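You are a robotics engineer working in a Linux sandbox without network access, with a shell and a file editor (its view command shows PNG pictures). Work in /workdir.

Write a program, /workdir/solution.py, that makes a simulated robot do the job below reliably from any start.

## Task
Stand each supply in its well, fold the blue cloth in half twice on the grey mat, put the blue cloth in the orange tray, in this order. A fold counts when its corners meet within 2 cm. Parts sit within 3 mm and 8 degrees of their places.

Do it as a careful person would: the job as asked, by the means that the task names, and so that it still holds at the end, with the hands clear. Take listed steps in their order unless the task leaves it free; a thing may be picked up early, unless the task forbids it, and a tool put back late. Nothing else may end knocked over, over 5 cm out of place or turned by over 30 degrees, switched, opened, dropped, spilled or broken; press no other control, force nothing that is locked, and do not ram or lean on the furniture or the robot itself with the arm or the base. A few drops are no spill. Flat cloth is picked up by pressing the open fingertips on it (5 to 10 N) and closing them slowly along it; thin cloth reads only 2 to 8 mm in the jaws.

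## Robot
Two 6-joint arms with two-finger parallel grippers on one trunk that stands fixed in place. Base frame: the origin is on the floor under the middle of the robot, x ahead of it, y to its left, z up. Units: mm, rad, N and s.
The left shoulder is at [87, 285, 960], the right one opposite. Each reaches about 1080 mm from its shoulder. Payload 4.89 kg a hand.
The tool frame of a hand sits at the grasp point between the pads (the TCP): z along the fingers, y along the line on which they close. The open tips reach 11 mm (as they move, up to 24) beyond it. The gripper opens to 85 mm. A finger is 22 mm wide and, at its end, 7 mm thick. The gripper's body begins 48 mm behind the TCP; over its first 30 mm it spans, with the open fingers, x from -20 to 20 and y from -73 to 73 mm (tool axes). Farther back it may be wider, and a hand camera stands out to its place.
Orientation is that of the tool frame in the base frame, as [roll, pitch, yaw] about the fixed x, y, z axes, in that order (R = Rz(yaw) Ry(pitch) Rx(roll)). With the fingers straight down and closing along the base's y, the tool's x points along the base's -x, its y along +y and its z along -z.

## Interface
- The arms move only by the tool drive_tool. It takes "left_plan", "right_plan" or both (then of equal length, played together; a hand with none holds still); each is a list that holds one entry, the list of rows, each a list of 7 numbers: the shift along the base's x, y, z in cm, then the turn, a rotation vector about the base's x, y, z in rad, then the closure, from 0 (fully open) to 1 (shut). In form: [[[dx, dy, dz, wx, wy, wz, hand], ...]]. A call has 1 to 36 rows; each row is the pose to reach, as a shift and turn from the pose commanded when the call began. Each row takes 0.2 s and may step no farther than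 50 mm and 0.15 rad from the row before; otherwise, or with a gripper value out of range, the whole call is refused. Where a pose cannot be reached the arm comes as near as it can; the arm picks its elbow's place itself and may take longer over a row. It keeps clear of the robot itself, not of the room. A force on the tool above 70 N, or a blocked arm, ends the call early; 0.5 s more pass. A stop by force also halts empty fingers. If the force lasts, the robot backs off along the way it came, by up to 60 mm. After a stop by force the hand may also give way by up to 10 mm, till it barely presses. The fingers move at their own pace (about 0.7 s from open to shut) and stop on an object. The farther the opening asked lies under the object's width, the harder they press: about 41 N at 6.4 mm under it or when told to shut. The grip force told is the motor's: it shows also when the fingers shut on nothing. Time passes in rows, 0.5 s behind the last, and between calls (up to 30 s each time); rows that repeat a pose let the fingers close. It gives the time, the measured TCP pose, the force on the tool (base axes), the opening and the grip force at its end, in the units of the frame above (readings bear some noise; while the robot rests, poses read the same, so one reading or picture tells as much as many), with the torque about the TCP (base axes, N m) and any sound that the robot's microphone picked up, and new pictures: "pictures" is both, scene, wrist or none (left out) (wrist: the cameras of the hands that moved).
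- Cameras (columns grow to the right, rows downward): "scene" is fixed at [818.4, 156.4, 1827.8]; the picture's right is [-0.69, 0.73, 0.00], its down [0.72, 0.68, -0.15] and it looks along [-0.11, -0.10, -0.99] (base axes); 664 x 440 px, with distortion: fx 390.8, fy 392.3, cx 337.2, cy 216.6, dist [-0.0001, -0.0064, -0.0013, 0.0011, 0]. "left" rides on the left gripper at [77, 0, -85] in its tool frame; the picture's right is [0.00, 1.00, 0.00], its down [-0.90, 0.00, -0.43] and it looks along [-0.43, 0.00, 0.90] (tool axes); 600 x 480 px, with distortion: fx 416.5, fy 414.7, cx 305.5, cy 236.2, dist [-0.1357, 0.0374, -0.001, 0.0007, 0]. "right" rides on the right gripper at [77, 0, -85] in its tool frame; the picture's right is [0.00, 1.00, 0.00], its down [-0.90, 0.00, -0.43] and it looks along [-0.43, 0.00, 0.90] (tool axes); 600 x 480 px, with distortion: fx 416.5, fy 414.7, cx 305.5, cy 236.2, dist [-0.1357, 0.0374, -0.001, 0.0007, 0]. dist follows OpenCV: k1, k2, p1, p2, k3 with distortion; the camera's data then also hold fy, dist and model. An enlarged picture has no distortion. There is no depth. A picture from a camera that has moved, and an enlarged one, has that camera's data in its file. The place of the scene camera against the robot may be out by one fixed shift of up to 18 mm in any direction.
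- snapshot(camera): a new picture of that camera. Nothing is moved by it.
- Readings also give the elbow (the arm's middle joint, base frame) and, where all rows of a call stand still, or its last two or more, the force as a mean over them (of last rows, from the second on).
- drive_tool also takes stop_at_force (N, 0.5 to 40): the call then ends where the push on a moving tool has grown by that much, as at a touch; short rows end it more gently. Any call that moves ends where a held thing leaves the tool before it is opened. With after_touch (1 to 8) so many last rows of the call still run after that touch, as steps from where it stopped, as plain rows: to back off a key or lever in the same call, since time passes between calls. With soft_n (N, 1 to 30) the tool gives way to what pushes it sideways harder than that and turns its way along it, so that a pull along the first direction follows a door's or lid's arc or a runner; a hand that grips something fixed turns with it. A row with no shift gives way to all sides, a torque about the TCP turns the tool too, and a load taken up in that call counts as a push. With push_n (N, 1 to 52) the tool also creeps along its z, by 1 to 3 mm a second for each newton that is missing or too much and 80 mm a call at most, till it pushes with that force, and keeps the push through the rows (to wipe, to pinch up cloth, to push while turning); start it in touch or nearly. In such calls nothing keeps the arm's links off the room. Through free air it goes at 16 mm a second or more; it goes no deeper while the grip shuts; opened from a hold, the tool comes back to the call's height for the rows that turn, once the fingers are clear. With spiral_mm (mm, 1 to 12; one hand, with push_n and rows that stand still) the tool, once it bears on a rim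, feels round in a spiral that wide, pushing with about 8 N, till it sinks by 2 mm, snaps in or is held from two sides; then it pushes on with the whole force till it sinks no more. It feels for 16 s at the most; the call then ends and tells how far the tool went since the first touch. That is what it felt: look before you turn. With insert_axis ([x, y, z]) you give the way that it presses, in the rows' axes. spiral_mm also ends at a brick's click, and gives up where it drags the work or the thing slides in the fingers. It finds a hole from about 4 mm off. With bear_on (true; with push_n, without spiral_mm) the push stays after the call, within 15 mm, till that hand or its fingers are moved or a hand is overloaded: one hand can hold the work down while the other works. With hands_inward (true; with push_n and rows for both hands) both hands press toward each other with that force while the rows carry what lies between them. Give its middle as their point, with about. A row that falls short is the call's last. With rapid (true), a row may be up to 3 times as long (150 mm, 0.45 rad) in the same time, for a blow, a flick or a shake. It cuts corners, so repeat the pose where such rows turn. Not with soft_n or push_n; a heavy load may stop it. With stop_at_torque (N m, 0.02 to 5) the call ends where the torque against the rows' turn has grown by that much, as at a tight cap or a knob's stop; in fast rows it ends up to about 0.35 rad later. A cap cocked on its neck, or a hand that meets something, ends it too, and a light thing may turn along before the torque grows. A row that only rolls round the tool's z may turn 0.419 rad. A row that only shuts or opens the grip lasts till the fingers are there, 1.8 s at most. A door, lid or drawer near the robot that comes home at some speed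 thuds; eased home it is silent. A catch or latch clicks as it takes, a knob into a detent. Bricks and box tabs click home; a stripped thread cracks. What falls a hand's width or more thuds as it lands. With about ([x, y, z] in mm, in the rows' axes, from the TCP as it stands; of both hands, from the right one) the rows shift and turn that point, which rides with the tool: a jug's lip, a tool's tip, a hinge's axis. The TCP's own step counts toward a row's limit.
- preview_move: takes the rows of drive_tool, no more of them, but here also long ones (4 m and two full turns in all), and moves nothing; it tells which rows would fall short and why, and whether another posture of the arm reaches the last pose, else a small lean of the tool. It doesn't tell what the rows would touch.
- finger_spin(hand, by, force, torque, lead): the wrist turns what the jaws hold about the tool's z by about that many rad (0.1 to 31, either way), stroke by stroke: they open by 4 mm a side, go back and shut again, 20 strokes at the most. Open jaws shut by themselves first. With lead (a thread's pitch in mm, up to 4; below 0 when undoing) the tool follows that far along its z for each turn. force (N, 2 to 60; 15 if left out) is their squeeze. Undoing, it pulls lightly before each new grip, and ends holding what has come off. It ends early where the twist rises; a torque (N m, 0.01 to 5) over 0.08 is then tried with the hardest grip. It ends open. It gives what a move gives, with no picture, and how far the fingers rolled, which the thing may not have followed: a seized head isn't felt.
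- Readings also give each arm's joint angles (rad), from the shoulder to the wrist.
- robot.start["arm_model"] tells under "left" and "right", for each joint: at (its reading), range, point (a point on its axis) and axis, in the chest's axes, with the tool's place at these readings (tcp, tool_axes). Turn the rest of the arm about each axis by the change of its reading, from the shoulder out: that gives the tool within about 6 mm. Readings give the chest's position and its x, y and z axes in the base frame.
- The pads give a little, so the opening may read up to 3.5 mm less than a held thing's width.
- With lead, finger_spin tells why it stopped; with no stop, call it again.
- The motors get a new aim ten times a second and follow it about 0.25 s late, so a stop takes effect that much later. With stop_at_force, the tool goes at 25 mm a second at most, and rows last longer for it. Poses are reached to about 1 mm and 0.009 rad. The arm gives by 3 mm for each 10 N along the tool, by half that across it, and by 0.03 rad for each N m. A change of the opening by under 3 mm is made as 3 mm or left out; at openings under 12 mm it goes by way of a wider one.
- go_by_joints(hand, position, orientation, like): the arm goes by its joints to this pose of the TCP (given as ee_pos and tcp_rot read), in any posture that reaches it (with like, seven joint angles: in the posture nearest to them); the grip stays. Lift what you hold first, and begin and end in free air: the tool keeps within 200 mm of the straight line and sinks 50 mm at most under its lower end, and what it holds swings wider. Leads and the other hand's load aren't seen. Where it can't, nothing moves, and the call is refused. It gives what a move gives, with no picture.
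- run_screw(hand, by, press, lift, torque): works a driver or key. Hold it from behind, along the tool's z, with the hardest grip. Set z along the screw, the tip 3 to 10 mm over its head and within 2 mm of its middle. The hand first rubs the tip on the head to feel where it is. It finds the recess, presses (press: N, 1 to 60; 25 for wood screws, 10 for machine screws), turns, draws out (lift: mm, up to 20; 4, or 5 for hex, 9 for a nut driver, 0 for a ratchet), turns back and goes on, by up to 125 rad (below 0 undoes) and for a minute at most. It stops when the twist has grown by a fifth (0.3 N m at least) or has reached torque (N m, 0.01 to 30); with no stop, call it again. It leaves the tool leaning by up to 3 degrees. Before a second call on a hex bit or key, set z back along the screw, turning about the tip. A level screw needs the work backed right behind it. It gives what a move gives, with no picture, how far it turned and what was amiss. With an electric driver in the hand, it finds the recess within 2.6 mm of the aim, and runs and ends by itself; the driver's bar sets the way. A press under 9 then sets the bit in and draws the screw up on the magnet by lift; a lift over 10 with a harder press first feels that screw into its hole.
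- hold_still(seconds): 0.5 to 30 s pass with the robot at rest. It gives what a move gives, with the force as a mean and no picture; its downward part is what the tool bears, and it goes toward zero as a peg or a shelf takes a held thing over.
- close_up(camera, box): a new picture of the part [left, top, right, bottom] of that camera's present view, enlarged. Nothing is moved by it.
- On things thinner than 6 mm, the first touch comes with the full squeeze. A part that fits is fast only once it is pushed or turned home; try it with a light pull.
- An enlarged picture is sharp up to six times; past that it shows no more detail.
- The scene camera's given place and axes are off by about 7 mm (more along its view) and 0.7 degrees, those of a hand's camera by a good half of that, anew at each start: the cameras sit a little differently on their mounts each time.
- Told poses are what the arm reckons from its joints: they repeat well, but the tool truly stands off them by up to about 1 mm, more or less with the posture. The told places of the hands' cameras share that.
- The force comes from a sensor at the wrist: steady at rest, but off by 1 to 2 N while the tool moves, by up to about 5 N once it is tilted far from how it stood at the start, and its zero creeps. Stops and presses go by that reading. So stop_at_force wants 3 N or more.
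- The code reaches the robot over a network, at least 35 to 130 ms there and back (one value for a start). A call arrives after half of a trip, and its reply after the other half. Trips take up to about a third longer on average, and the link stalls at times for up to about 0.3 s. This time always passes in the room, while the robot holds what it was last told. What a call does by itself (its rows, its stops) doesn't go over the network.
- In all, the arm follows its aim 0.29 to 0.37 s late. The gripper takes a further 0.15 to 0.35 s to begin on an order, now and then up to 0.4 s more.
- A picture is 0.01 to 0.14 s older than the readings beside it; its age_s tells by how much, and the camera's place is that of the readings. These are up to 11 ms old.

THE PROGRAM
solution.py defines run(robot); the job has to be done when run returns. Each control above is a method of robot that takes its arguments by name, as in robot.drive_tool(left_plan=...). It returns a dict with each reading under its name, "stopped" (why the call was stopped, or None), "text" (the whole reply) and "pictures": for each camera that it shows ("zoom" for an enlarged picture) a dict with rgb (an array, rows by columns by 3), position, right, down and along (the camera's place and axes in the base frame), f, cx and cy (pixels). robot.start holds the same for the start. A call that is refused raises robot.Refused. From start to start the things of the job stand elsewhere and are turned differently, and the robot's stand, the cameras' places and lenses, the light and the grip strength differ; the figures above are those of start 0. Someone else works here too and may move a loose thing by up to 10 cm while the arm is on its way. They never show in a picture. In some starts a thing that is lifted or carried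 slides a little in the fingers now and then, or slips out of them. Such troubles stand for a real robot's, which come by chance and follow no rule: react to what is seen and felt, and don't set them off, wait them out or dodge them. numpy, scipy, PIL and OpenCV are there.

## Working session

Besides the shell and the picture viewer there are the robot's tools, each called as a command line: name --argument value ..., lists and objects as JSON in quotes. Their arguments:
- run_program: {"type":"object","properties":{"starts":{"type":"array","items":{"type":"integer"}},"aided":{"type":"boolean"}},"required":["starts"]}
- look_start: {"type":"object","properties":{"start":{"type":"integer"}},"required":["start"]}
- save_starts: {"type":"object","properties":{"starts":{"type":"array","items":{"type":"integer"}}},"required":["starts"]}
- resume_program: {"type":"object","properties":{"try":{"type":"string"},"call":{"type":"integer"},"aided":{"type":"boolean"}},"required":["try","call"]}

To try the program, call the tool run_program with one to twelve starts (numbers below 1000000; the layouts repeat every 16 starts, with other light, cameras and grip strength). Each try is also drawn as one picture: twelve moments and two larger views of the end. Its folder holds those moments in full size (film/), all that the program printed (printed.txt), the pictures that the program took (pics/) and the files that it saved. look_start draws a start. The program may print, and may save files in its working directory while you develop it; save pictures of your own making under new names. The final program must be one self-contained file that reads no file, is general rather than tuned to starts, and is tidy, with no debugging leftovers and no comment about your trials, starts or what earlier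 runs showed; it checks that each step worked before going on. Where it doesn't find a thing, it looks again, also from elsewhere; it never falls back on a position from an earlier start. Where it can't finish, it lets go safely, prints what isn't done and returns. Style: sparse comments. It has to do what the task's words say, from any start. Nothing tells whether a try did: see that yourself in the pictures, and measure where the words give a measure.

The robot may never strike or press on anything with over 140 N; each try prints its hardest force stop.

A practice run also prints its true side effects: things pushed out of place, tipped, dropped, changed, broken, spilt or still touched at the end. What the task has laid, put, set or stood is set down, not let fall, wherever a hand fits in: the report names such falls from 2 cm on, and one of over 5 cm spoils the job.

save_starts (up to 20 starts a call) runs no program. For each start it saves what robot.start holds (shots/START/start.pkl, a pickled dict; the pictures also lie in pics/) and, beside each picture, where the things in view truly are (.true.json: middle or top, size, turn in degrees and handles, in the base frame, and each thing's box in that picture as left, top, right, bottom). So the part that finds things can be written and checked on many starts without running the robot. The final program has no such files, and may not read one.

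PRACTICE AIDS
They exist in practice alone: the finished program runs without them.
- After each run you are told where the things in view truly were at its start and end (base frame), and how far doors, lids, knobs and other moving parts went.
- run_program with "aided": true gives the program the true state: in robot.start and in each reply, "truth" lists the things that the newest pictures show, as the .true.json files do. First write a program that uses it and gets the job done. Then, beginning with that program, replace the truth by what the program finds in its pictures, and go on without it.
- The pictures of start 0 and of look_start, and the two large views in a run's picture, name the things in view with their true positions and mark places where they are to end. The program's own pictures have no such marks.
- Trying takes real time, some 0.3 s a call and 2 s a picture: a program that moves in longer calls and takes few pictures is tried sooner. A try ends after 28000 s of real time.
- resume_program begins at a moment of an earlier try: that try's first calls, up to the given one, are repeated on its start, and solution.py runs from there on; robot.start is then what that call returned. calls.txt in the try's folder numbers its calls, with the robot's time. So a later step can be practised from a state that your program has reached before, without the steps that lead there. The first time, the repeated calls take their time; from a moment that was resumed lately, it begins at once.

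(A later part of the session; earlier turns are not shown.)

View /workdir/runs/002_start0/film.png

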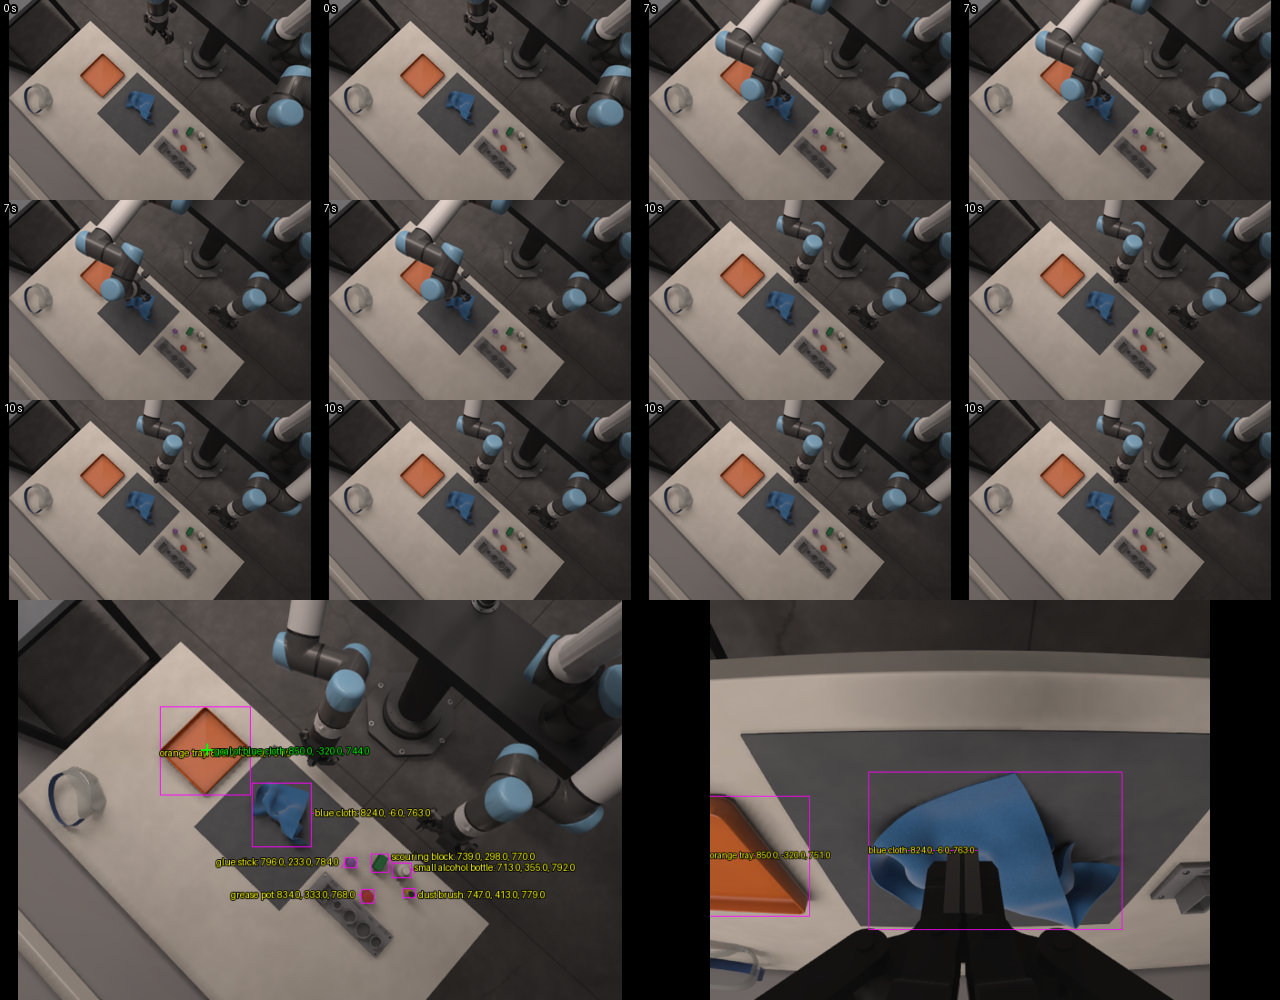

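```bash
cd /workdir && cat > mont.py <<'EOF'
import sys, cv2, numpy as np, os
def montage(ims, cols, w, labels=None):
    out=[]
    h=max(int(round(im.shape[0]*w/im.shape[1])) for im in ims)
    for i,im in enumerate(ims):
        if im.ndim==2: im=cv2.cvtColor(im,cv2.COLOR_GRAY2BGR)
        hh=int(round(im.shape[0]*w/im.shape[1]))
        t=np.zeros((h,w,3),np.uint8); t[:hh]=cv2.resize(im,(w,hh),interpolation=cv2.INTER_AREA if w<im.shape[1] else cv2.INTER_CUBIC)
        if labels: cv2.putText(t,labels[i],(3,14),0,.5,(0,255,255),1)
        out.append(t)
    while len(out)%cols: out.append(np.zeros_like(out[0]))
    return np.vstack([np.hstack(out[i:i+cols]) for i in range(0,len(out),cols)])
if __name__=='__main__':
    cols=int(sys.argv[1]); w=int(sys.argv[2]); fs=sys.argv[3:]
    cv2.imwrite('/workdir/view/m.png',montage([cv2.imread(f) for f in fs],cols,w,[(f.split('/')[-3][-7:]+' ' if f.count('/')>2 else '')+os.path.basename(f)[:-4] for f in fs]))
EOF
cd runs/002_start0/pics && python3 /workdir/mont.py 2 600 001_zoom.png 002_zoom.png 005_zoom.png 006_zoom.png 007_left.png 004_right.png
```

```text
(no output)
```

View /workdir/view/m.png

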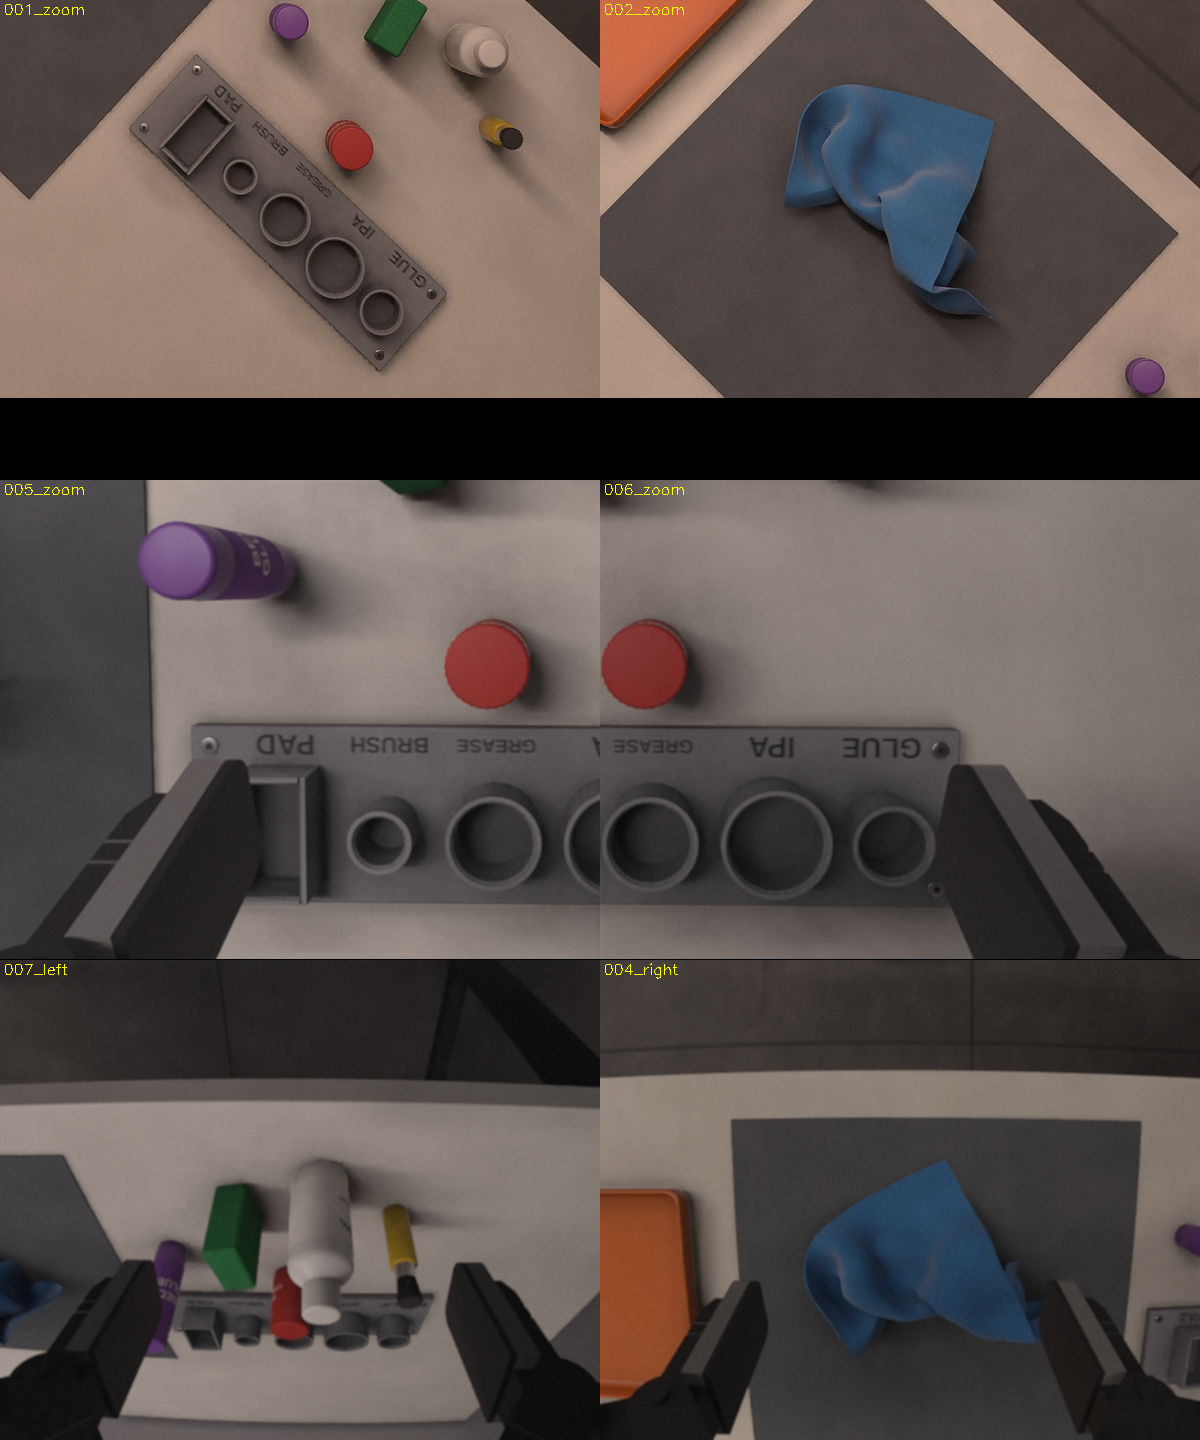

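```bash
mkdir -p /workdir/src && cd /workdir && pip list 2>/dev/null | head -40; which gcc g++ cc; cat > src/kin_test.py <<'EOF'
import pickle, numpy as np
s=pickle.load(open('/workdir/shots/0/start.pkl','rb'))
for h in ('left','right'):
    m=s['arm_model'][h]
    P=np.array(m['point']);A=np.array(m['axis'])
    n=A[1]
    fl=lambda v: v-n*(v@n)
    print(h,'upper',np.linalg.norm(fl(P[3]-P[1])),'fore',np.linalg.norm(fl(P[4]-P[3])),'off',(np.array(m['tcp'])-P[0])@n,(P[6]-P[5])@A[5],(np.array(m['tcp'])-P[5])@A[6], np.linalg.norm(fl(P[1]-P[0])),np.linalg.norm(fl(P[5]-P[4])))
for i in range(16):
    s=pickle.load(open(f'/workdir/shots/{i}/start.pkl','rb'))
    print(i,s['left_joint angles'],s['right_joint angles'],s['left_tcp_rot'],s['right_tcp_rot'],s['pictures']['left']['dist'])
EOF
python3 src/kin_test.py
```

```text
left upper 425.0253241963657 fore 392.0249304013115 off -134.00384 100.01012999999995 -242.06865 0.0023224568465052744 0.005124765502929478
right upper 424.99028059767187 fore 391.98257422596436 off 134.3 -99.96644000000003 242.03512999999998 0.009421435277803123 0.03323547418831752
0 [-0.199, 0.024, 0.0, 1.787, 1.812, 1.571, -0.199] [0.323, 0.166, 0.0, 1.527, 1.695, 1.569, 0.323] [-3.142, 0.0, 3.141] [3.14, 0.004, 3.14] [-0.1357  0.0374 -0.001   0.0007  0.    ]
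1 [0.08, 0.105, 0.0, 1.733, 1.836, 1.571, 0.08] [0.157, 0.415, 0.0, 1.452, 1.868, 1.571, 0.157] [-3.142, 0.0, 3.142] [3.141, 0.0, 3.14] [-0.1357  0.0374 -0.001   0.0007  0.    ]
2 [-0.065, 0.239, 0.0, 1.684, 1.923, 1.571, -0.065] [0.288, 0.333, 0.0, 1.499, 1.831, 1.571, 0.288] [-3.141, 0.0, 3.141] [3.142, -0.002, -3.142] [-0.1357  0.0374 -0.001   0.0007  0.    ]
3 [-0.244, 0.054, 0.0, 1.824, 1.878, 1.571, -0.244] [0.332, 0.192, 0.0, 1.593, 1.785, 1.569, 0.333] [3.142, 0.0, 3.141] [3.14, 0.0, 3.14] [-0.1357  0.0374 -0.001   0.0007  0.    ]
4 [-0.393, -0.311, 0.0, 2.007, 1.695, 1.571, -0.393] [-0.585, -0.309, 0.0, 2.042, 1.733, 1.571, -0.585] [-3.141, 0.0, -3.142] [3.142, 0.0, -3.142] [-0.1357  0.0374 -0.001   0.0007  0.    ]
5 [-0.375, 0.054, 0.0, 1.765, 1.819, 1.571, -0.375] [0.34, 0.19, 0.0, 1.536, 1.726, 1.571, 0.34] [-3.141, 0.0, 3.14] [3.14, 0.0, 3.14] [-0.1357  0.0374 -0.001   0.0007  0.    ]
6 [-0.264, 0.124, 0.0, 1.609, 1.733, 1.571, -0.264] [0.208, 0.082, 0.0, 1.799, 1.885, 1.571, 0.208] [-3.141, 0.0, 3.14] [-3.142, 0.002, -3.142] [-0.1357  0.0374 -0.001   0.0007  0.    ]
7 [-0.073, 0.063, 0.0, 1.772, 1.833, 1.567, -0.073] [0.152, 0.367, 0.0, 1.395, 1.759, 1.571, 0.152] [-3.138, 0.0, -3.142] [3.141, 0.0, -3.141] [-0.1357  0.0374 -0.001   0.0007  0.    ]
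8 [0.096, 0.197, 0.0, 1.604, 1.801, 1.571, 0.096] [0.223, 0.066, 0.0, 1.651, 1.717, 1.573, 0.227] [-3.141, 0.0, -3.141] [-3.14, 0.0, 3.14] [-0.1357  0.0374 -0.001   0.0007  0.    ]
9 [-0.211, 0.229, 0.0, 1.456, 1.684, 1.571, -0.211] [0.19, 0.284, 0.0, 1.494, 1.777, 1.571, 0.19] [3.142, 0.0, 3.142] [3.141, 0.0, -3.141] [-0.1357  0.0374 -0.001   0.0007  0.    ]
10 [0.017, 0.103, 0.0, 1.728, 1.831, 1.569, 0.017] [0.192, 0.29, 0.0, 1.644, 1.932, 1.569, 0.192] [-3.14, 0.0, 3.142] [3.14, 0.0, -3.141] [-0.1357  0.0374 -0.001   0.0007  0.    ]
11 [-0.072, 0.319, 0.0, 1.443, 1.761, 1.571, -0.072] [0.026, 0.344, 0.0, 1.391, 1.735, 1.571, 0.026] [3.142, 0.0, 3.141] [3.141, 0.0, 3.14] [-0.1357  0.0374 -0.001   0.0007  0.    ]
12 [0.077, -0.068, 0.0, 1.873, 1.805, 1.573, 0.077] [0.175, 0.257, 0.0, 1.573, 1.829, 1.571, 0.176] [3.14, 0.0, -3.141] [-3.142, 0.0, 3.14] [-0.1357  0.0374 -0.001   0.0007  0.    ]
13 [-0.091, -0.017, 0.0, 1.833, 1.813, 1.571, -0.093] [0.258, 0.278, 0.0, 1.424, 1.702, 1.571, 0.26] [3.141, 0.0, -3.142] [3.141, 0.0, 3.14] [-0.1357  0.0374 -0.001   0.0007  0.    ]
14 [-0.328, 0.187, 0.0, 1.532, 1.719, 1.571, -0.328] [0.312, 0.182, 0.0, 1.656, 1.84, 1.571, 0.312] [3.141, 0.0, 3.14] [3.142, 0.0, 3.14] [-0.1357  0.0374 -0.001   0.0007  0.    ]
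15 [-0.311, 0.017, 0.0, 1.676, 1.693, 1.571, -0.312] [0.424, 0.279, 0.0, 1.388, 1.667, 1.569, 0.424] [-3.142, 0.0, 3.14] [3.14, -0.002, 3.142] [-0.1357  0.0374 -0.001   0.0007  0.    ]which: no gcc in (/usr/local/sbin:/usr/local/bin:/usr/sbin:/usr/bin:/sbin:/bin)
which: no g++ in (/usr/local/sbin:/usr/local/bin:/usr/sbin:/usr/bin:/sbin:/bin)
which: no cc in (/usr/local/sbin:/usr/local/bin:/usr/sbin:/usr/bin:/sbin:/bin)
```

```bash
cd /workdir && cat > src/a_base.py <<'EOF'
import numpy as np
import cv2
from scipy import ndimage, optimize
from scipy.spatial.transform import Rotation as Rot

HANDS = ("left", "right")
UP = np.array([0.0, 0.0, 1.0])
FULL_OPENING = 85.0


class Failure(Exception):
    pass


def unit(v):
    v = np.asarray(v, float)
    return v / max(np.linalg.norm(v), 1e-9)


def norm(v):
    return float(np.linalg.norm(v))


def heading(v):
    return float(np.arctan2(v[1], v[0]))


def along(angle):
    return np.array([np.cos(angle), np.sin(angle)])


def across(v):
    return np.array([-v[1], v[0]])


def wrap(angle, period=2 * np.pi):
    return (angle + period / 2) % period - period / 2


def at(xy, z):
    return np.array([xy[0], xy[1], z], float)


def pointing_down(yaw, lean=(0.0, 0.0)):
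    """Tool axes. The camera sits behind the direction yaw; lean tips the fingers that way (rad)."""
    tip = Rot.from_rotvec([lean[1], -lean[0], 0.0]) * Rot.from_rotvec([0.0, 0.0, yaw])
    return tip.as_matrix() @ np.diag([-1.0, 1.0, -1.0])


def tip_reach(opening):
    """How far the fingertips stand beyond the TCP."""
    s = (opening / 2 - 5.9) / 57.15
    return 24.0 - 57.15 * (1 - np.sqrt(1 - s * s))


class View:
    """One picture with its camera."""

    def __init__(self, picture):
        self.rgb = np.ascontiguousarray(picture["rgb"])
        self.pos = np.array(picture["position"], float)
        self.axes = np.array([picture[k] for k in ("right", "down", "along")], float)
        self.f = np.array([picture["f"], picture.get("fy", picture["f"])], float)
        self.c = np.array([picture["cx"], picture["cy"]], float)
        self.dist = np.array(picture.get("dist", np.zeros(5)), float)
        self.size = np.array(self.rgb.shape[1::-1])

    def project(self, points):
        q = (np.asarray(points, float) - self.pos) @ self.axes.T
        depth = np.maximum(q[..., 2], 1.0)
        x, y = q[..., 0] / depth, q[..., 1] / depth
        k1, k2, p1, p2, k3 = self.dist
        r = np.minimum(x * x + y * y, 1.5)
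        gain = 1 + r * (k1 + r * (k2 + r * k3))
        u = x * gain + 2 * p1 * x * y + p2 * (r + 2 * x * x)
        v = y * gain + 2 * p2 * x * y + p1 * (r + 2 * y * y)
        return np.stack([u, v], -1) * self.f + self.c

    def rays(self, pixels):
        pixels = np.asarray(pixels, float)
        flat = ((pixels - self.c) / self.f).reshape(-1, 1, 2)
        if self.dist.any():
            flat = cv2.undistortPoints(flat, np.eye(3), self.dist)
        rays = np.c_[flat[:, 0], np.ones(len(flat))] @ self.axes
        return rays.reshape(pixels.shape[:-1] + (3,))

    def on_level(self, pixels, z):
        rays = self.rays(pixels)
        return (self.pos + rays * ((z - self.pos[2]) / rays[..., 2:]))[..., :2]


class Arm:
    """What one arm can reach."""

    def __init__(self, start, hand):
        model = start["arm_model"][hand]
        point, axis, tcp = (np.array(model[k], float) for k in ("point", "axis", "tcp"))
        side = axis[1]
        self.base = np.array(start["chest position"]) + point[0] @ np.array(start["chest axes"])
        self.offset = (tcp - point[0]) @ side
        self.span = sum(norm(np.cross(point[j] - point[i], side)) for i, j in ((1, 3), (3, 4)))
        self.wrist = abs((point[6] - point[5]) @ axis[5])
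        self.tool = abs((tcp - point[5]) @ axis[6])

    def posture(self, pos, axes):
        """The reach that is left (mm) and the roll of the last joint."""
        centre = pos - self.tool * axes[:, 2] - self.base
        turn = heading(centre) - np.arcsin(np.clip(self.offset / norm(centre[:2]), -1, 1))
        side = at(across(along(turn)), 0)
        ahead = unit(np.cross(axes[:, 2], side))
        stretch = norm(np.cross(centre - self.wrist * ahead, side))
        roll = np.arctan2(-axes[:, 1] @ ahead, -axes[:, 0] @ ahead)
        return min(self.span - stretch, stretch - 220), roll

    def spare(self, pos, axes):
        left, roll = self.posture(pos, axes)
        return min(left, 500 * (2.9 - abs(roll)))


class Body:
    """Motion in absolute poses, and pictures."""

    def __init__(self, robot):
        self.robot = robot
        self.state = robot.start
        self.arm = {h: Arm(robot.start, h) for h in HANDS}
        self.aim = {h: self.pose(h) for h in HANDS}
        self.home = dict(self.aim)
        self.opening = {h: min(self.width(h), FULL_OPENING) for h in HANDS}

    def pose(self, hand):
        axes = Rot.from_euler("xyz", self.state[hand + "_tcp_rot"]).as_matrix()
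        return np.array(self.state[hand + "_ee_pos"], float), axes

    def width(self, hand):
        return self.state[hand + "_gripper_width"]

    def force(self, hand):
        return np.array(self.state[hand + "_ft_force"], float)

    def rows(self, hand, goals, speed=220.0, spin=0.7):
        """Even steps through goals, each (position, axes, opening); None keeps a value."""
        pos, axes = self.aim[hand]
        opening = self.opening[hand]
        rows = []
        for goal in goals:
            goal = tuple(goal) + (None,) * (3 - len(goal))
            to, to_axes, opening = (old if new is None else new for old, new in zip((pos, axes, opening), goal))
            turn = Rot.from_matrix(to_axes @ axes.T).as_rotvec()
            count = int(max(1, np.ceil(5 * max(norm(to - pos) / speed, norm(turn) / spin))))
            for part in np.arange(1, count + 1) / count:
                rows.append((pos + (to - pos) * part, Rot.from_rotvec(turn * part).as_matrix() @ axes, opening))
            pos, axes = to, to_axes
        return rows

    def play(self, plans, pictures=None, **options):
        """Runs rows for one hand or both; tells why it stopped early, if it did."""
        count = max(len(rows) for rows in plans.values())
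        plans = {h: rows + rows[-1:] * (count - len(rows)) for h, rows in plans.items()}
        for first in range(0, count, 36):
            call = dict(options)
            if pictures and first + 36 >= count:
                call["pictures"] = pictures
            for hand, rows in plans.items():
                pos, axes = self.aim[hand]
                call[hand + "_plan"] = [[
                    [float(v) for v in (*(p - pos) / 10, *Rot.from_matrix(r @ axes.T).as_rotvec(),
                                        np.clip(1 - w / FULL_OPENING, 0, 1))]
                    for p, r, w in rows[first:first + 36]]]
            self.state = self.robot.drive_tool(**call)
            stopped = self.state["stopped"] or ("out of reach" if "out of reach" in self.state["text"] else None)
            for hand, rows in plans.items():
                pos, axes, self.opening[hand] = rows[first:first + 36][-1]
                strayed = stopped or "push_n" in options or norm(pos - self.pose(hand)[0]) > 8
                self.aim[hand] = self.pose(hand) if strayed else (pos, axes)
            if stopped:
                return stopped
        return None

    def move(self, hand, *goals, speed=220.0, **options):
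        return self.play({hand: self.rows(hand, goals, speed)}, **options)

    def look(self, camera):
        return View(self.robot.snapshot(camera=camera)["pictures"][camera])

    def enlarge(self, camera, box):
        return View(self.robot.close_up(camera=camera, box=[int(v) for v in box])["pictures"]["zoom"])
EOF
cat > src/dbg.py <<'EOF'

import time, pickle, os
T0 = time.time()
def tcloth(state):
    for t in state.get('truth') or []:
        if t['name'] == 'blue cloth':
            return t
def rep(b, tag, hands=HANDS):
    s = b.state
    t = tcloth(s)
    extra = [l for l in s['text'].split('\n') if not any(l.startswith(k) for k in ('clock','left_','right_','chest','left joints','right joints'))]
    print(f"[{time.time()-T0:.0f}s|{s.get('clock')}] {tag}:", *[f"{h[0]} {s[h+'_ee_pos']} aim {np.round(b.aim[h][0],1).tolist()} F{s[h+'_ft_force']} w{s[h+'_gripper_width']} g{s[h+'_gripper_force']}" for h in hands], s['stopped'], extra, (np.array(t['own_corners']).astype(int).tolist(), t['lies_open'], t['top_z']) if t and 'own_corners' in t else t, flush=True)
def zoom_at(b, P, half=230):
    sc = View(b.robot.start['pictures']['scene']) if 'scene' in b.robot.start['pictures'] else b.look('scene')
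    u = sc.project(P); r = half * sc.f[0] / norm(np.array(P) - sc.pos)
    return b.enlarge('scene', [max(0,u[0]-r), max(0,u[1]-r), min(663,u[0]+r), min(439,u[1]+r)])
def look_from(eye, target):
    "tool pose so that the hand camera at eye looks at target, camera below/behind"
    a = unit(np.array(target,float) - eye)
    yaw = heading(a); pitch = np.arctan2(norm(a[:2]), -a[2]) - np.arcsin(.43)
    R = pointing_down(yaw, along(yaw)*pitch)
    return np.array(eye,float) - R @ [77,0,-85], R
EOF
cat > src/exp.py <<'EOF'

def pinch(b, h, xy, yaw, lean=(0,0), opening=40, z=742, push=7):
    R = pointing_down(yaw, lean)
    tip = lambda zz: at(xy, zz) - R[:,2]*tip_reach(opening)
    b.move(h, (tip(z+90), R, opening), (tip(z+14),))
    rep(b,'above',[h])
    b.move(h, (tip(z-8),), speed=15, stop_at_force=4, pictures='wrist')
    rep(b,'touch',[h])
    p,R = b.aim[h]
    b.play({h: [(p,R,w) for w in list(np.linspace(opening,0,12))+[0,0]]}, push_n=push, pictures='wrist')
    rep(b,'closed',[h])

def run(robot):
    b = Body(robot)
    print(os.getcwd(), os.path.exists('/workdir/src'))
    c = np.array(tcloth(robot.start)['own_corners']); mid = np.array(tcloth(robot.start)['centre'])
    d = unit(mid[:2]-c[3,:2])
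    xy = c[3,:2] + d*30
    b.move('left', look_from(np.array([620,330,1000.]), [720,-80,930]))
    rep(b,'look')
    pinch(b,'right',xy,heading(d))
    p = b.aim['right'][0]
    b.move('right',(p+[40,0,120],),speed=120,pictures='wrist'); rep(b,'lift',['right']); b.look('left')
    b.move('right',(np.array([780,-100,1150.]),),speed=120,pictures='both'); rep(b,'lift',['right']); b.look('left')
    b.state = robot.hold_still(seconds=2); rep(b,'hold',['right']); b.look('left')
    b.move('right',(np.array([880,-130,1150.]),pointing_down(0.3,along(.3)*.2)),speed=100,pictures='scene'); rep(b,'out',['right'])
    b.move('right',(np.array([880,-130,1090.]),),(np.array([780,-110,950.]),pointing_down(0.)),speed=100,pictures='scene'); rep(b,'lay',['right']); b.look('left')
    b.move('right',(np.array([630,-60,790.]),),speed=100,pictures='both'); rep(b,'lay',['right']); b.look('left')
    b.move('right',(np.array([620,-60,770.]),),speed=100)
    b.move('right',(None,None,40)); rep(b,'open',['right'])
    b.move('right',(np.array([620,-60,870.]),),b.home['right'],pictures='scene'); rep(b,'done',['right']); b.look('left')
    zoom_at(b,[790,-50,742])
EOF
cat > build.sh <<'EOF'
#!/bin/bash
cd /workdir/src && cat "$@" > ../solution.py && python3 -m py_compile ../solution.py && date
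EOF
chmod +x build.sh; ./build.sh a_base.py dbg.py exp.py
```

```text
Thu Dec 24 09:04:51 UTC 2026
```

run_program --starts '[6]' --aided true

```text
start 6: the program ran to its end; ended at 38 s after 20 calls; force stops 0; side effects: none; picture: runs/003_start6/film.png
truly, at the start (base frame, mm): glue stick middle [797.0, 190.0, 784.0], turned -104.0 degrees; small alcohol bottle middle [690.0, 417.0, 792.0], turned -92.0 degrees; grease pot middle [694.0, 339.0, 768.0], turned -96.0 degrees; dust brush middle [646.0, 245.0, 779.0], turned -93.0 degrees; scouring block middle [785.0, 288.0, 770.0], turned -160.0 degrees; blue cloth middle [774.0, -30.0, 761.0], its own corners [[764.0, 78.0, 743.0], [785.0, -15.0, 743.0], [860.0, -85.0, 743.0], [682.0, -43.0, 743.0]], 30% lying open; grey mat top [815.0, -50.0, 742.0], turned -90.0 degrees; care tray top [800.0, -370.0, 744.0], turned -90.0 degrees; orange tray middle [800.0, -370.0, 751.0], turned -90.0 degrees
truly, at the end (base frame, mm): glue stick middle [797.0, 190.0, 784.0], turned -104.0 degrees; small alcohol bottle middle [690.0, 417.0, 792.0], turned -92.0 degrees; grease pot middle [694.0, 339.0, 768.0], turned -96.0 degrees; dust brush middle [646.0, 245.0, 779.0], turned -93.0 degrees; scouring block middle [785.0, 288.0, 770.0], turned -160.0 degrees; blue cloth middle [725.0, -98.0, 755.0], its own corners [[825.0, -64.0, 743.0], [801.0, -101.0, 743.0], [764.0, -149.0, 755.0], [612.0, -55.0, 741.0]], 36% lying open; grey mat top [815.0, -50.0, 742.0], turned -90.0 degrees; care tray top [800.0, -370.0, 744.0], turned -90.0 degrees; orange tray middle [800.0, -370.0, 751.0], turned -90.0 degrees
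([[764, 78, 743], [785, -15, 743], [860, -85, 743], [682, -43, 743]], 0.3, 806.0)
[4s|5.7] above: r [711.7, -38.5, 778.1] aim [711.7, -38.8, 778.2] F[-0.2, 0.5, 0.7] w39.6 g0.1 None [] ([[764, 79, 743], [785, -15, 743], [860, -85, 743], [682, -43, 743]], 0.3, 806.0)
[8s|7.7] touch: r [712.3, -38.6, 766.6] aim [712.3, -38.6, 766.6] F[-0.5, -0.1, 1.8] w39.6 g0.1 stopped in row 7 (right hand): the force on the tool changed by as much as was asked; the commanded pose now lies on the row's line, as far along as the tool got ["stopped in row 7 (right hand): the force on the tool changed by as much as was asked; the commanded pose now lies on the row's line, as far along as the tool got"] ([[764, 79, 743], [786, -15, 743], [860, -85, 743], [682, -43, 743]], 0.3, 806.0)
[28s|16.3] closed: r [712.7, -39.0, 768.2] aim [712.7, -39.0, 768.2] F[0.9, -0.1, 8.0] w2.3 g9.6 None [] ([[764, 80, 743], [785, -15, 743], [858, -92, 743], [678, -40, 743]], 0.28, 803.0)
[35s|18.2] lift: r [751.7, -39.1, 885.1] aim [752.7, -39.0, 888.2] F[-0.2, -0.4, 0.0] w2.0 g9.3 None [] ([[766, 85, 743], [782, -13, 743], [825, -135, 746], [731, -24, 835]], 0.21, 881.0)
[46s|21.4] lift: r [779.1, -99.5, 1146.8] aim [780.0, -100.0, 1150.0] F[-0.1, 0.3, -1.0] w2.0 g9.2 None [] ([[829, -49, 956], [750, -83, 874], [784, -139, 925], [763, -80, 1096]], 0.14, 1142.0)
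[51s|24.1] hold: r [779.1, -99.9, 1146.8] aim [780.0, -100.0, 1150.0] F[-0.1, 0.3, -0.8] w2.0 g8.7 None [] ([[830, -51, 956], [750, -82, 875], [782, -139, 926], [763, -80, 1096]], 0.14, 1142.0)
[57s|26.2] out: r [877.7, -130.7, 1145.3] aim [880.0, -130.0, 1150.0] F[0.1, 0.1, -0.5] w2.0 g9.2 None [] ([[924, -75, 961], [848, -106, 878], [880, -164, 928], [867, -110, 1094]], 0.14, 1144.0)
[65s|29.4] lay: r [779.3, -110.1, 946.6] aim [780.0, -110.0, 950.0] F[-0.3, -0.2, 0.1] w2.0 g9.0 None [] ([[835, -80, 754], [802, -102, 743], [790, -131, 746], [769, -84, 897]], 0.13, 942.0)
[75s|32.6] lay: r [629.0, -60.2, 786.8] aim [630.0, -60.0, 790.0] F[-0.1, -0.2, 0.4] w2.0 g9.6 None [] ([[829, -69, 743], [803, -101, 743], [775, -139, 761], [622, -63, 741]], 0.33, 787.0)
[82s|35.3] open: r [619.3, -59.4, 766.9] aim [620.0, -60.0, 770.0] F[-0.2, -0.2, -0.2] w40.0 g0.1 None [] ([[825, -64, 743], [802, -101, 743], [764, -148, 755], [613, -47, 741]], 0.35, 788.0)
[86s|37.7] done: r [528.7, -183.9, 1017.7] aim [529.8, -184.1, 1021.3] F[-0.1, -0.3, -0.3] w40.0 g0.1 None [] ([[825, -64, 743], [801, -101, 743], [764, -149, 755], [612, -55, 741]], 0.36, 785.0)
```

```bash
cd /workdir; head -1 runs/003_start6/printed.txt; cd runs/003_start6/pics; ls *.png | tr '\n' ' '; python3 /workdir/mont.py 3 440 $(ls *_right.png | sed -n 2,4p) $(ls *_left.png | sed -n '2p;4p;5p;6p;7p') *zoom.png
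```

```text
/workdir/runs/003_start6 True
000_left.png 000_right.png 000_scene.png 004_right.png 005_right.png 007_right.png 008_left.png 009_right.png 009_scene.png 010_left.png 012_left.png 013_scene.png 014_scene.png 015_left.png 016_right.png 016_scene.png 017_left.png 020_scene.png 021_left.png 022_zoom.png 
```

View /workdir/view/m.png

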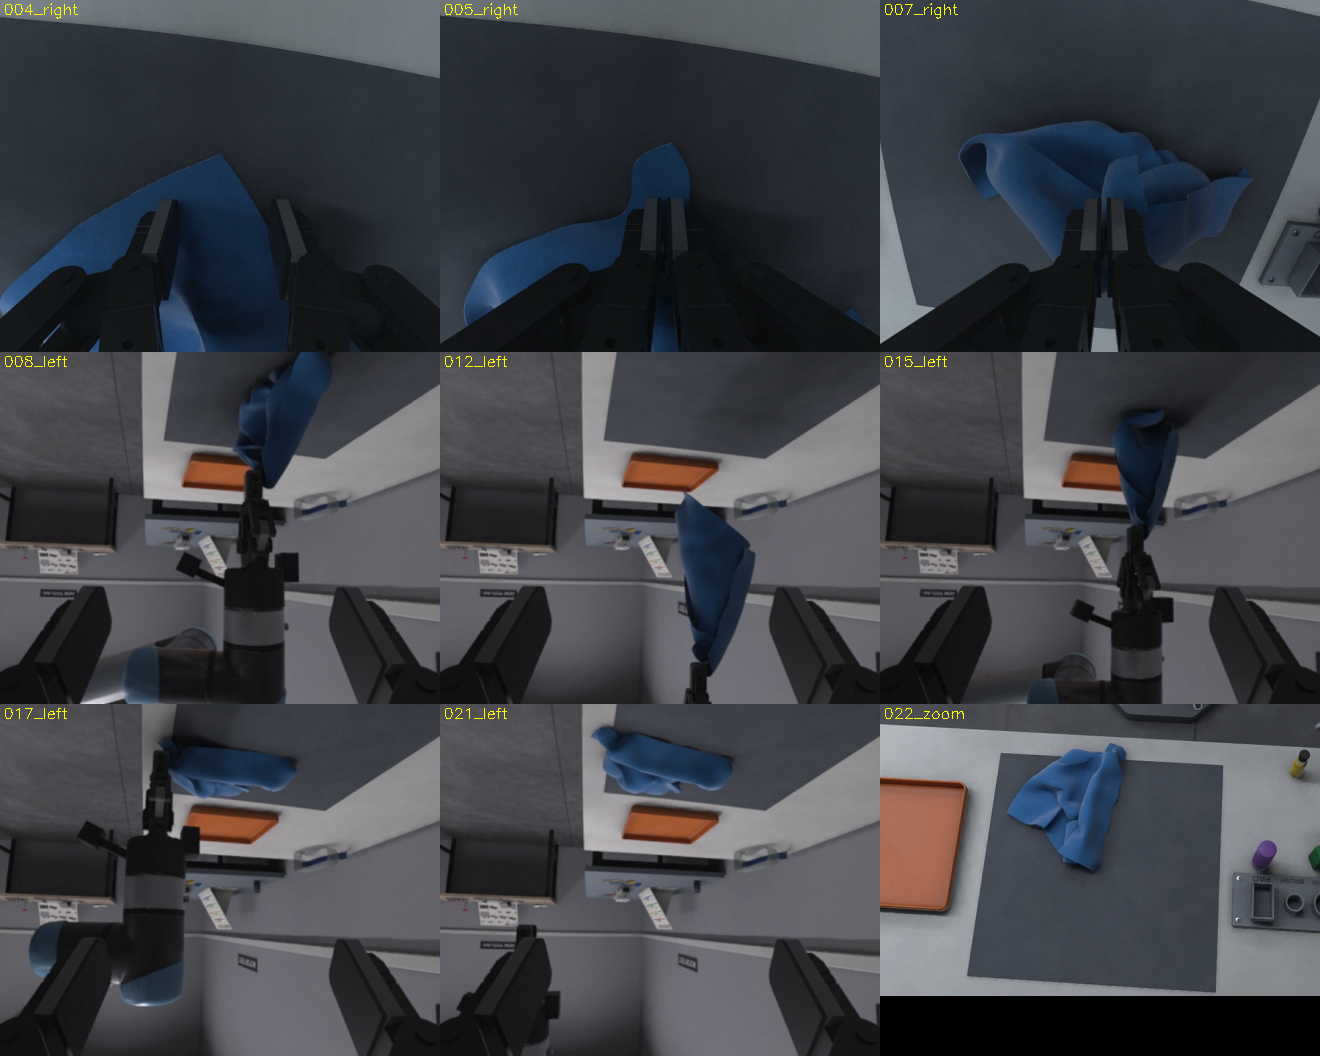

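```bash
cd /workdir && cat > src/off.py <<'EOF'
import sys, json, pickle, glob, os
sys.path.insert(0,'/workdir')
from mont import montage
import numpy as np, cv2
def load(*names):
    g={}
    for n in names: exec(compile(open('/workdir/src/'+n).read(),n,'exec'),g)
    return g
def pic(path):
    path=path.replace('.png','')
    d=json.load(open(path+'.json')); d['rgb']=cv2.imread(path+'.png')[:,:,::-1].copy(); return d
def shot(i): return pickle.load(open(f'/workdir/shots/{i}/start.pkl','rb'))
def truth(i):
    out={}
    for c in ('scene','left','right'):
        for t in json.load(open(f'/workdir/shots/{i}/pics/000_{c}.true.json'))['things']: out[t['name']]=t
    return out
def show(ims,cols,w,labels=None): cv2.imwrite('/workdir/view/m.png',montage([np.ascontiguousarray(i[:,:,::-1]) if i.ndim==3 else i for i in ims],cols,w,labels))
EOF
cd src; python3 -c "
from off import *
globals().update(load('a_base.py'))
ims=[]
for i in range(16):
    v=View(shot(i)['pictures']['scene']); t=truth(i)['blue cloth']; c=t['centre']
    g=np.mgrid[-160:160,-160:160].transpose(1,2,0)+np.array(c[:2])
    u=v.project(np.dstack([g,np.full(g.shape[:2],765.)])).astype(np.float32)
    im=cv2.remap(v.rgb,u[...,0],u[...,1],cv2.INTER_CUBIC)
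    f=im.astype(float); m=(f[...,2]-f[...,0])/(f.sum(-1)+1)>.12
    print(i,m.sum(),t['lies_open'],np.sqrt(m.sum()/t['lies_open']))
    im=np.clip(im*1.5,0,255).astype(np.uint8)
    for k,p in enumerate(t['own_corners']):
        q=(int(p[1]-c[1]+160),int(p[0]-c[0]+160)); cv2.circle(im,q,3,(255,0,0),-1); cv2.putText(im,str(k),q,0,.5,(255,255,0))
    ims.append(im)
show(ims,4,300,[str(i) for i in range(16)])
"
```

```text
0 17244 0.31 235.85123796921843
1 19198 0.3 252.96903631340604
2 19849 0.3 257.22234221259504
3 19816 0.3 257.00843047132395
4 23038 0.33 264.21983500888274
5 19534 0.31 251.0237104852975
6 20485 0.3 261.3107983481229
7 20420 0.32 252.61136158138257
8 22958 0.36 252.53162618219173
9 19063 0.3 252.0780302472497
10 20254 0.33 247.741311806807
11 20158 0.34 243.49175611120316
12 21430 0.34 251.05659076133787
13 20788 0.33 250.98593465359647
14 20092 0.33 246.74855315654534
15 21176 0.34 249.56432625913598
```

View /workdir/view/m.png

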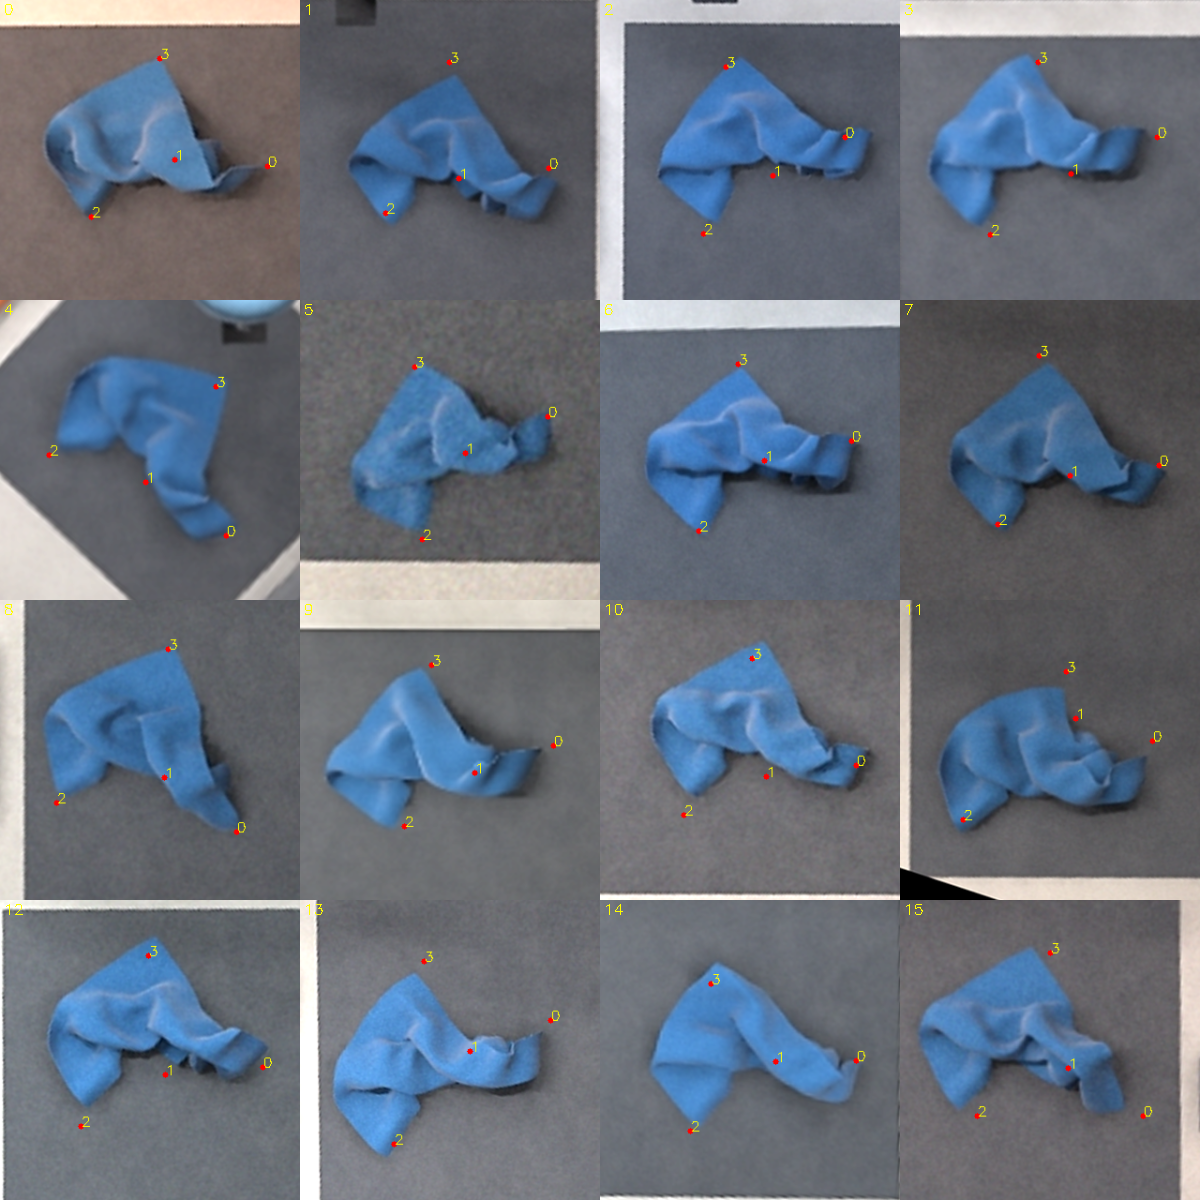

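```bash
cd /workdir && python3 - <<'EOF'
s=open('src/a_base.py').read()
a=s.index('class Arm:'); b=s.index('class Body:')
s=s[:a]+'''class Arm:
    """What one arm can reach, and the room that it takes."""

    def __init__(self, start, hand):
        model = start["arm_model"][hand]
        point, axis, tcp = (np.array(model[k], float) for k in ("point", "axis", "tcp"))
        side = axis[1]
        self.base = np.array(start["chest position"]) + point[0] @ np.array(start["chest axes"])
        self.offset = (tcp - point[0]) @ side
        self.upper, self.fore = (norm(np.cross(point[j] - point[i], side)) for i, j in ((1, 3), (3, 4)))
        self.wrist = abs((point[6] - point[5]) @ axis[5])
        self.tool = abs((tcp - point[5]) @ axis[6])

    def wrist_frame(self, pos, axes):
        z = axes[:, 2]
        centre = pos - self.tool * z - self.base
        turn = heading(centre) - np.arcsin(np.clip(self.offset / norm(centre[:2]), -1, 1))
        side = at(across(along(turn)), 0)
        ahead = unit([-z[2] * side[1], z[2] * side[0], z[0] * side[1] - z[1] * side[0]])
        return centre - self.wrist * ahead - self.offset * side, side, ahead

    def roll(self, pos, axes):
        ahead = self.wrist_frame(pos, axes)[2]
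        return float(np.arctan2(-axes[:, 1] @ ahead, -axes[:, 0] @ ahead))

    def spare(self, pos, axes):
        """Margin to the arm's limits, about in mm."""
        wrist, side, _ = self.wrist_frame(pos, axes)
        return min(self.upper + self.fore - norm(wrist), norm(wrist) - 220,
                   500 * (2.9 - abs(self.roll(pos, axes))), 500 * (0.9 - abs(axes[:, 2] @ side)))

    def balls(self, pos, axes):
        wrist, side, ahead = self.wrist_frame(pos, axes)
        far = min(norm(wrist), self.upper + self.fore - 1)
        out = (self.upper ** 2 - self.fore ** 2 + far ** 2) / (2 * far)
        elbow = unit(wrist) * out + np.cross(unit(wrist), side) * np.sqrt(max(self.upper ** 2 - out ** 2, 0))
        inward, tcp = self.offset * side, pos - self.base
        links = [(inward, elbow + inward, 62), (elbow - 0.3 * inward, elbow + 1.1 * inward, 64), (elbow, wrist, 46),
                 (wrist - 0.15 * inward, wrist + inward, 48),
                 (wrist + inward - 20 * ahead, wrist + inward + self.wrist * ahead, 48),
                 (tcp - (self.tool + 20) * axes[:, 2], tcp - 85 * axes[:, 2], 48),
                 (tcp + axes @ [-45, 0, -130], tcp + axes @ [85, 0, -100], 30),
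                 (tcp + axes @ [0, -45, -65], tcp + axes @ [0, 45, -65], 26),
                 (tcp + axes @ [0, 0, -50], tcp + axes @ [0, 0, 5], 20)]
        part = np.linspace(0, 1, 9)[:, None]
        centres = np.vstack([a + (b - a) * part for a, b, _ in links]) + self.base
        return centres, np.repeat([r for *_, r in links], 9)


def gap(one, other):
    return float((cdist(one[0], other[0]) - one[1][:, None] - other[1]).min())


'''+s[b:]
s=s.replace("from scipy.spatial.transform","from scipy.spatial.distance import cdist\nfrom scipy.spatial.transform")
open('src/a_base.py','w').write(s)
s=open('src/dbg.py').read()
s=s.replace("s['stopped'], extra,","[e[:70] for e in extra],")
s+='''
def fix_start(robot):
    if 'arm_model' not in robot.start:
        robot.start['arm_model'] = pickle.load(open('/workdir/shots/0/start.pkl','rb'))['arm_model']
def tp(xy, z, R, opening=0):
    return at(xy, z) - R[:,2]*tip_reach(opening), R
def pinch(b, h, xy, R, opening=40, z=742, push=7, n=8, pics='wrist'):
    tip = lambda zz: tp(xy,zz,R,opening)[0]
    b.move(h, (tip(z+90), R, opening), (tip(z+12),))
    b.move(h, (tip(z-8),), speed=15, stop_at_force=4, pictures=pics)
    rep(b,'touch',[h])
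    p,_ = b.aim[h]
    b.play({h: [(p,R,w) for w in list(np.linspace(opening,0,n))+[0]]}, push_n=push, pictures=pics)
    rep(b,'closed',[h])
def both(b, L, Rr, speed=120, **kw):
    "L, Rr lists of goals of same length; synchronised"
    plans={'left':[],'right':[]}
    keep=dict(b.aim), dict(b.opening)
    for gl,gr in zip(L,Rr):
        n=max(len(b.rows('left',[gl],speed)),len(b.rows('right',[gr],speed)))
        for h,g in (('left',gl),('right',gr)):
            p,R=b.aim[h]; last=b.rows(h,[g],speed)[-1]
            w=Rot.from_matrix(last[1]@R.T).as_rotvec()
            plans[h]+=[(p+(last[0]-p)*t,Rot.from_rotvec(w*t).as_matrix()@R,last[2]) for t in np.arange(1,n+1)/n]
            b.aim[h]=last[:2]; b.opening[h]=last[2]
    b.aim,b.opening=keep
    print('min gap',min(gap(b.arm['left'].balls(*l[:2]),b.arm['right'].balls(*r[:2])) for l,r in zip(plans['left'],plans['right'])),'spare',[min(b.arm[h].spare(*r[:2]) for r in plans[h]) for h in HANDS])
    return b.play(plans,**kw)
'''
open('src/dbg.py','w').write(s)
EOF
cd src; python3 -c "
from off import *
globals().update(load('a_base.py','dbg.py'))
s=shot(6); A={h:Arm(s,h) for h in HANDS}
for h in HANDS:
    R=Rot.from_euler('xyz',s[h+'_tcp_rot']).as_matrix(); p=np.array(s[h+'_ee_pos'])
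    print(A[h].balls(p,R)[0][18], s[h+'_elbow'], A[h].roll(p,R), s[h+'_joint angles'][6])
for a,c in (([700,-40],[845,-88]),([845,-88],[700,-40])):
  for l in (0,.2,.35,.5):
    L=tp(a,742,pointing_down(-1.5,along(-1.5)*l)); R=tp(c,742,pointing_down(1.6,along(1.6)*l))
    print(l,gap(A['left'].balls(*L),A['right'].balls(*R)),A['left'].spare(*L),A['right'].spare(*R))
"
```

```text
[ 111.38048471  433.67003639 1381.68576006] [112.9, 427.1, 1381.8] -0.2651890175706683 -0.264
[  94.17205864 -412.89776877 1383.51696561] [93.0, -406.0, 1384.0] -0.208400832956606 0.208
0 -14.068865165626079 138.97427122441923 73.51930801694152
0.2 52.526859829727684 172.56692880590833 91.85254662666114
0.35 75.3025072846736 195.16621191162062 103.4585486441398
0.5 97.69874402468434 214.73585173016454 112.88622245674776
0 -59.98968975352033 -9.41741701328283 182.81073590593667
0.2 4.10694478161583 21.95888763821995 207.8878032173385
0.35 0.7402073595821506 43.08962490572378 224.24125107594512
0.5 8.33468667516857 61.43649290115911 212.98246751430946
```

```bash
cd /workdir && cat > src/exp.py <<'EOF'

def run(robot):
    b = Body(robot)
    c = np.array(tcloth(robot.start)['own_corners'])
    RL = pointing_down(-1.57, along(-1.57)*.25); RR = pointing_down(1.57, along(1.57)*.25)
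    pinch(b,'left',c[3,:2]+[18,0],RL)
    pinch(b,'right',c[2,:2]+[-18,-1],RR)
    both(b,[tp([720,0],900,RL),tp([800,30],1040,RL)],[tp([830,-100],900,RR),tp([800,-130],1040,RR)],pictures='both'); rep(b,'up')
    for d in (190,210,225):
        both(b,[tp([800,-50+d/2],1040,RL)],[tp([800,-50-d/2],1040,RR)],speed=25,stop_at_force=3,pictures='wrist'); rep(b,f'stretch{d}')
        if b.state['stopped']: break
    d-=10
    RL2 = pointing_down(-1.57, [.3,-.25]); RR2 = pointing_down(1.57, [.3,.25])
    yl,yr=-50+d/2,-50-d/2
    both(b,[tp([925,yl],1010,RL2)],[tp([925,yr],1010,RR2)],pictures='scene'); rep(b,'out')
    both(b,[tp([900,yl],960,RL2),tp([800,yl],850,RL)],[tp([900,yr],960,RR2),tp([800,yr],850,RR)],pictures='both'); rep(b,'half')
    both(b,[tp([690,yl],770,RL),tp([660,yl],748,RL)],[tp([690,yr],770,RR),tp([660,yr],748,RR)],pictures='both'); rep(b,'down')
    both(b,[(None,None,35)],[(None,None,35)],pictures='wrist')
    both(b,[tp([660,yl],850,RL),b.home['left']],[tp([660,yr],850,RR),b.home['right']],speed=200,pictures='scene'); rep(b,'done')
    zoom_at(b,[790,-50,742])
EOF
./build.sh a_base.py dbg.py exp.py
```

```text
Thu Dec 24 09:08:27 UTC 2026
```

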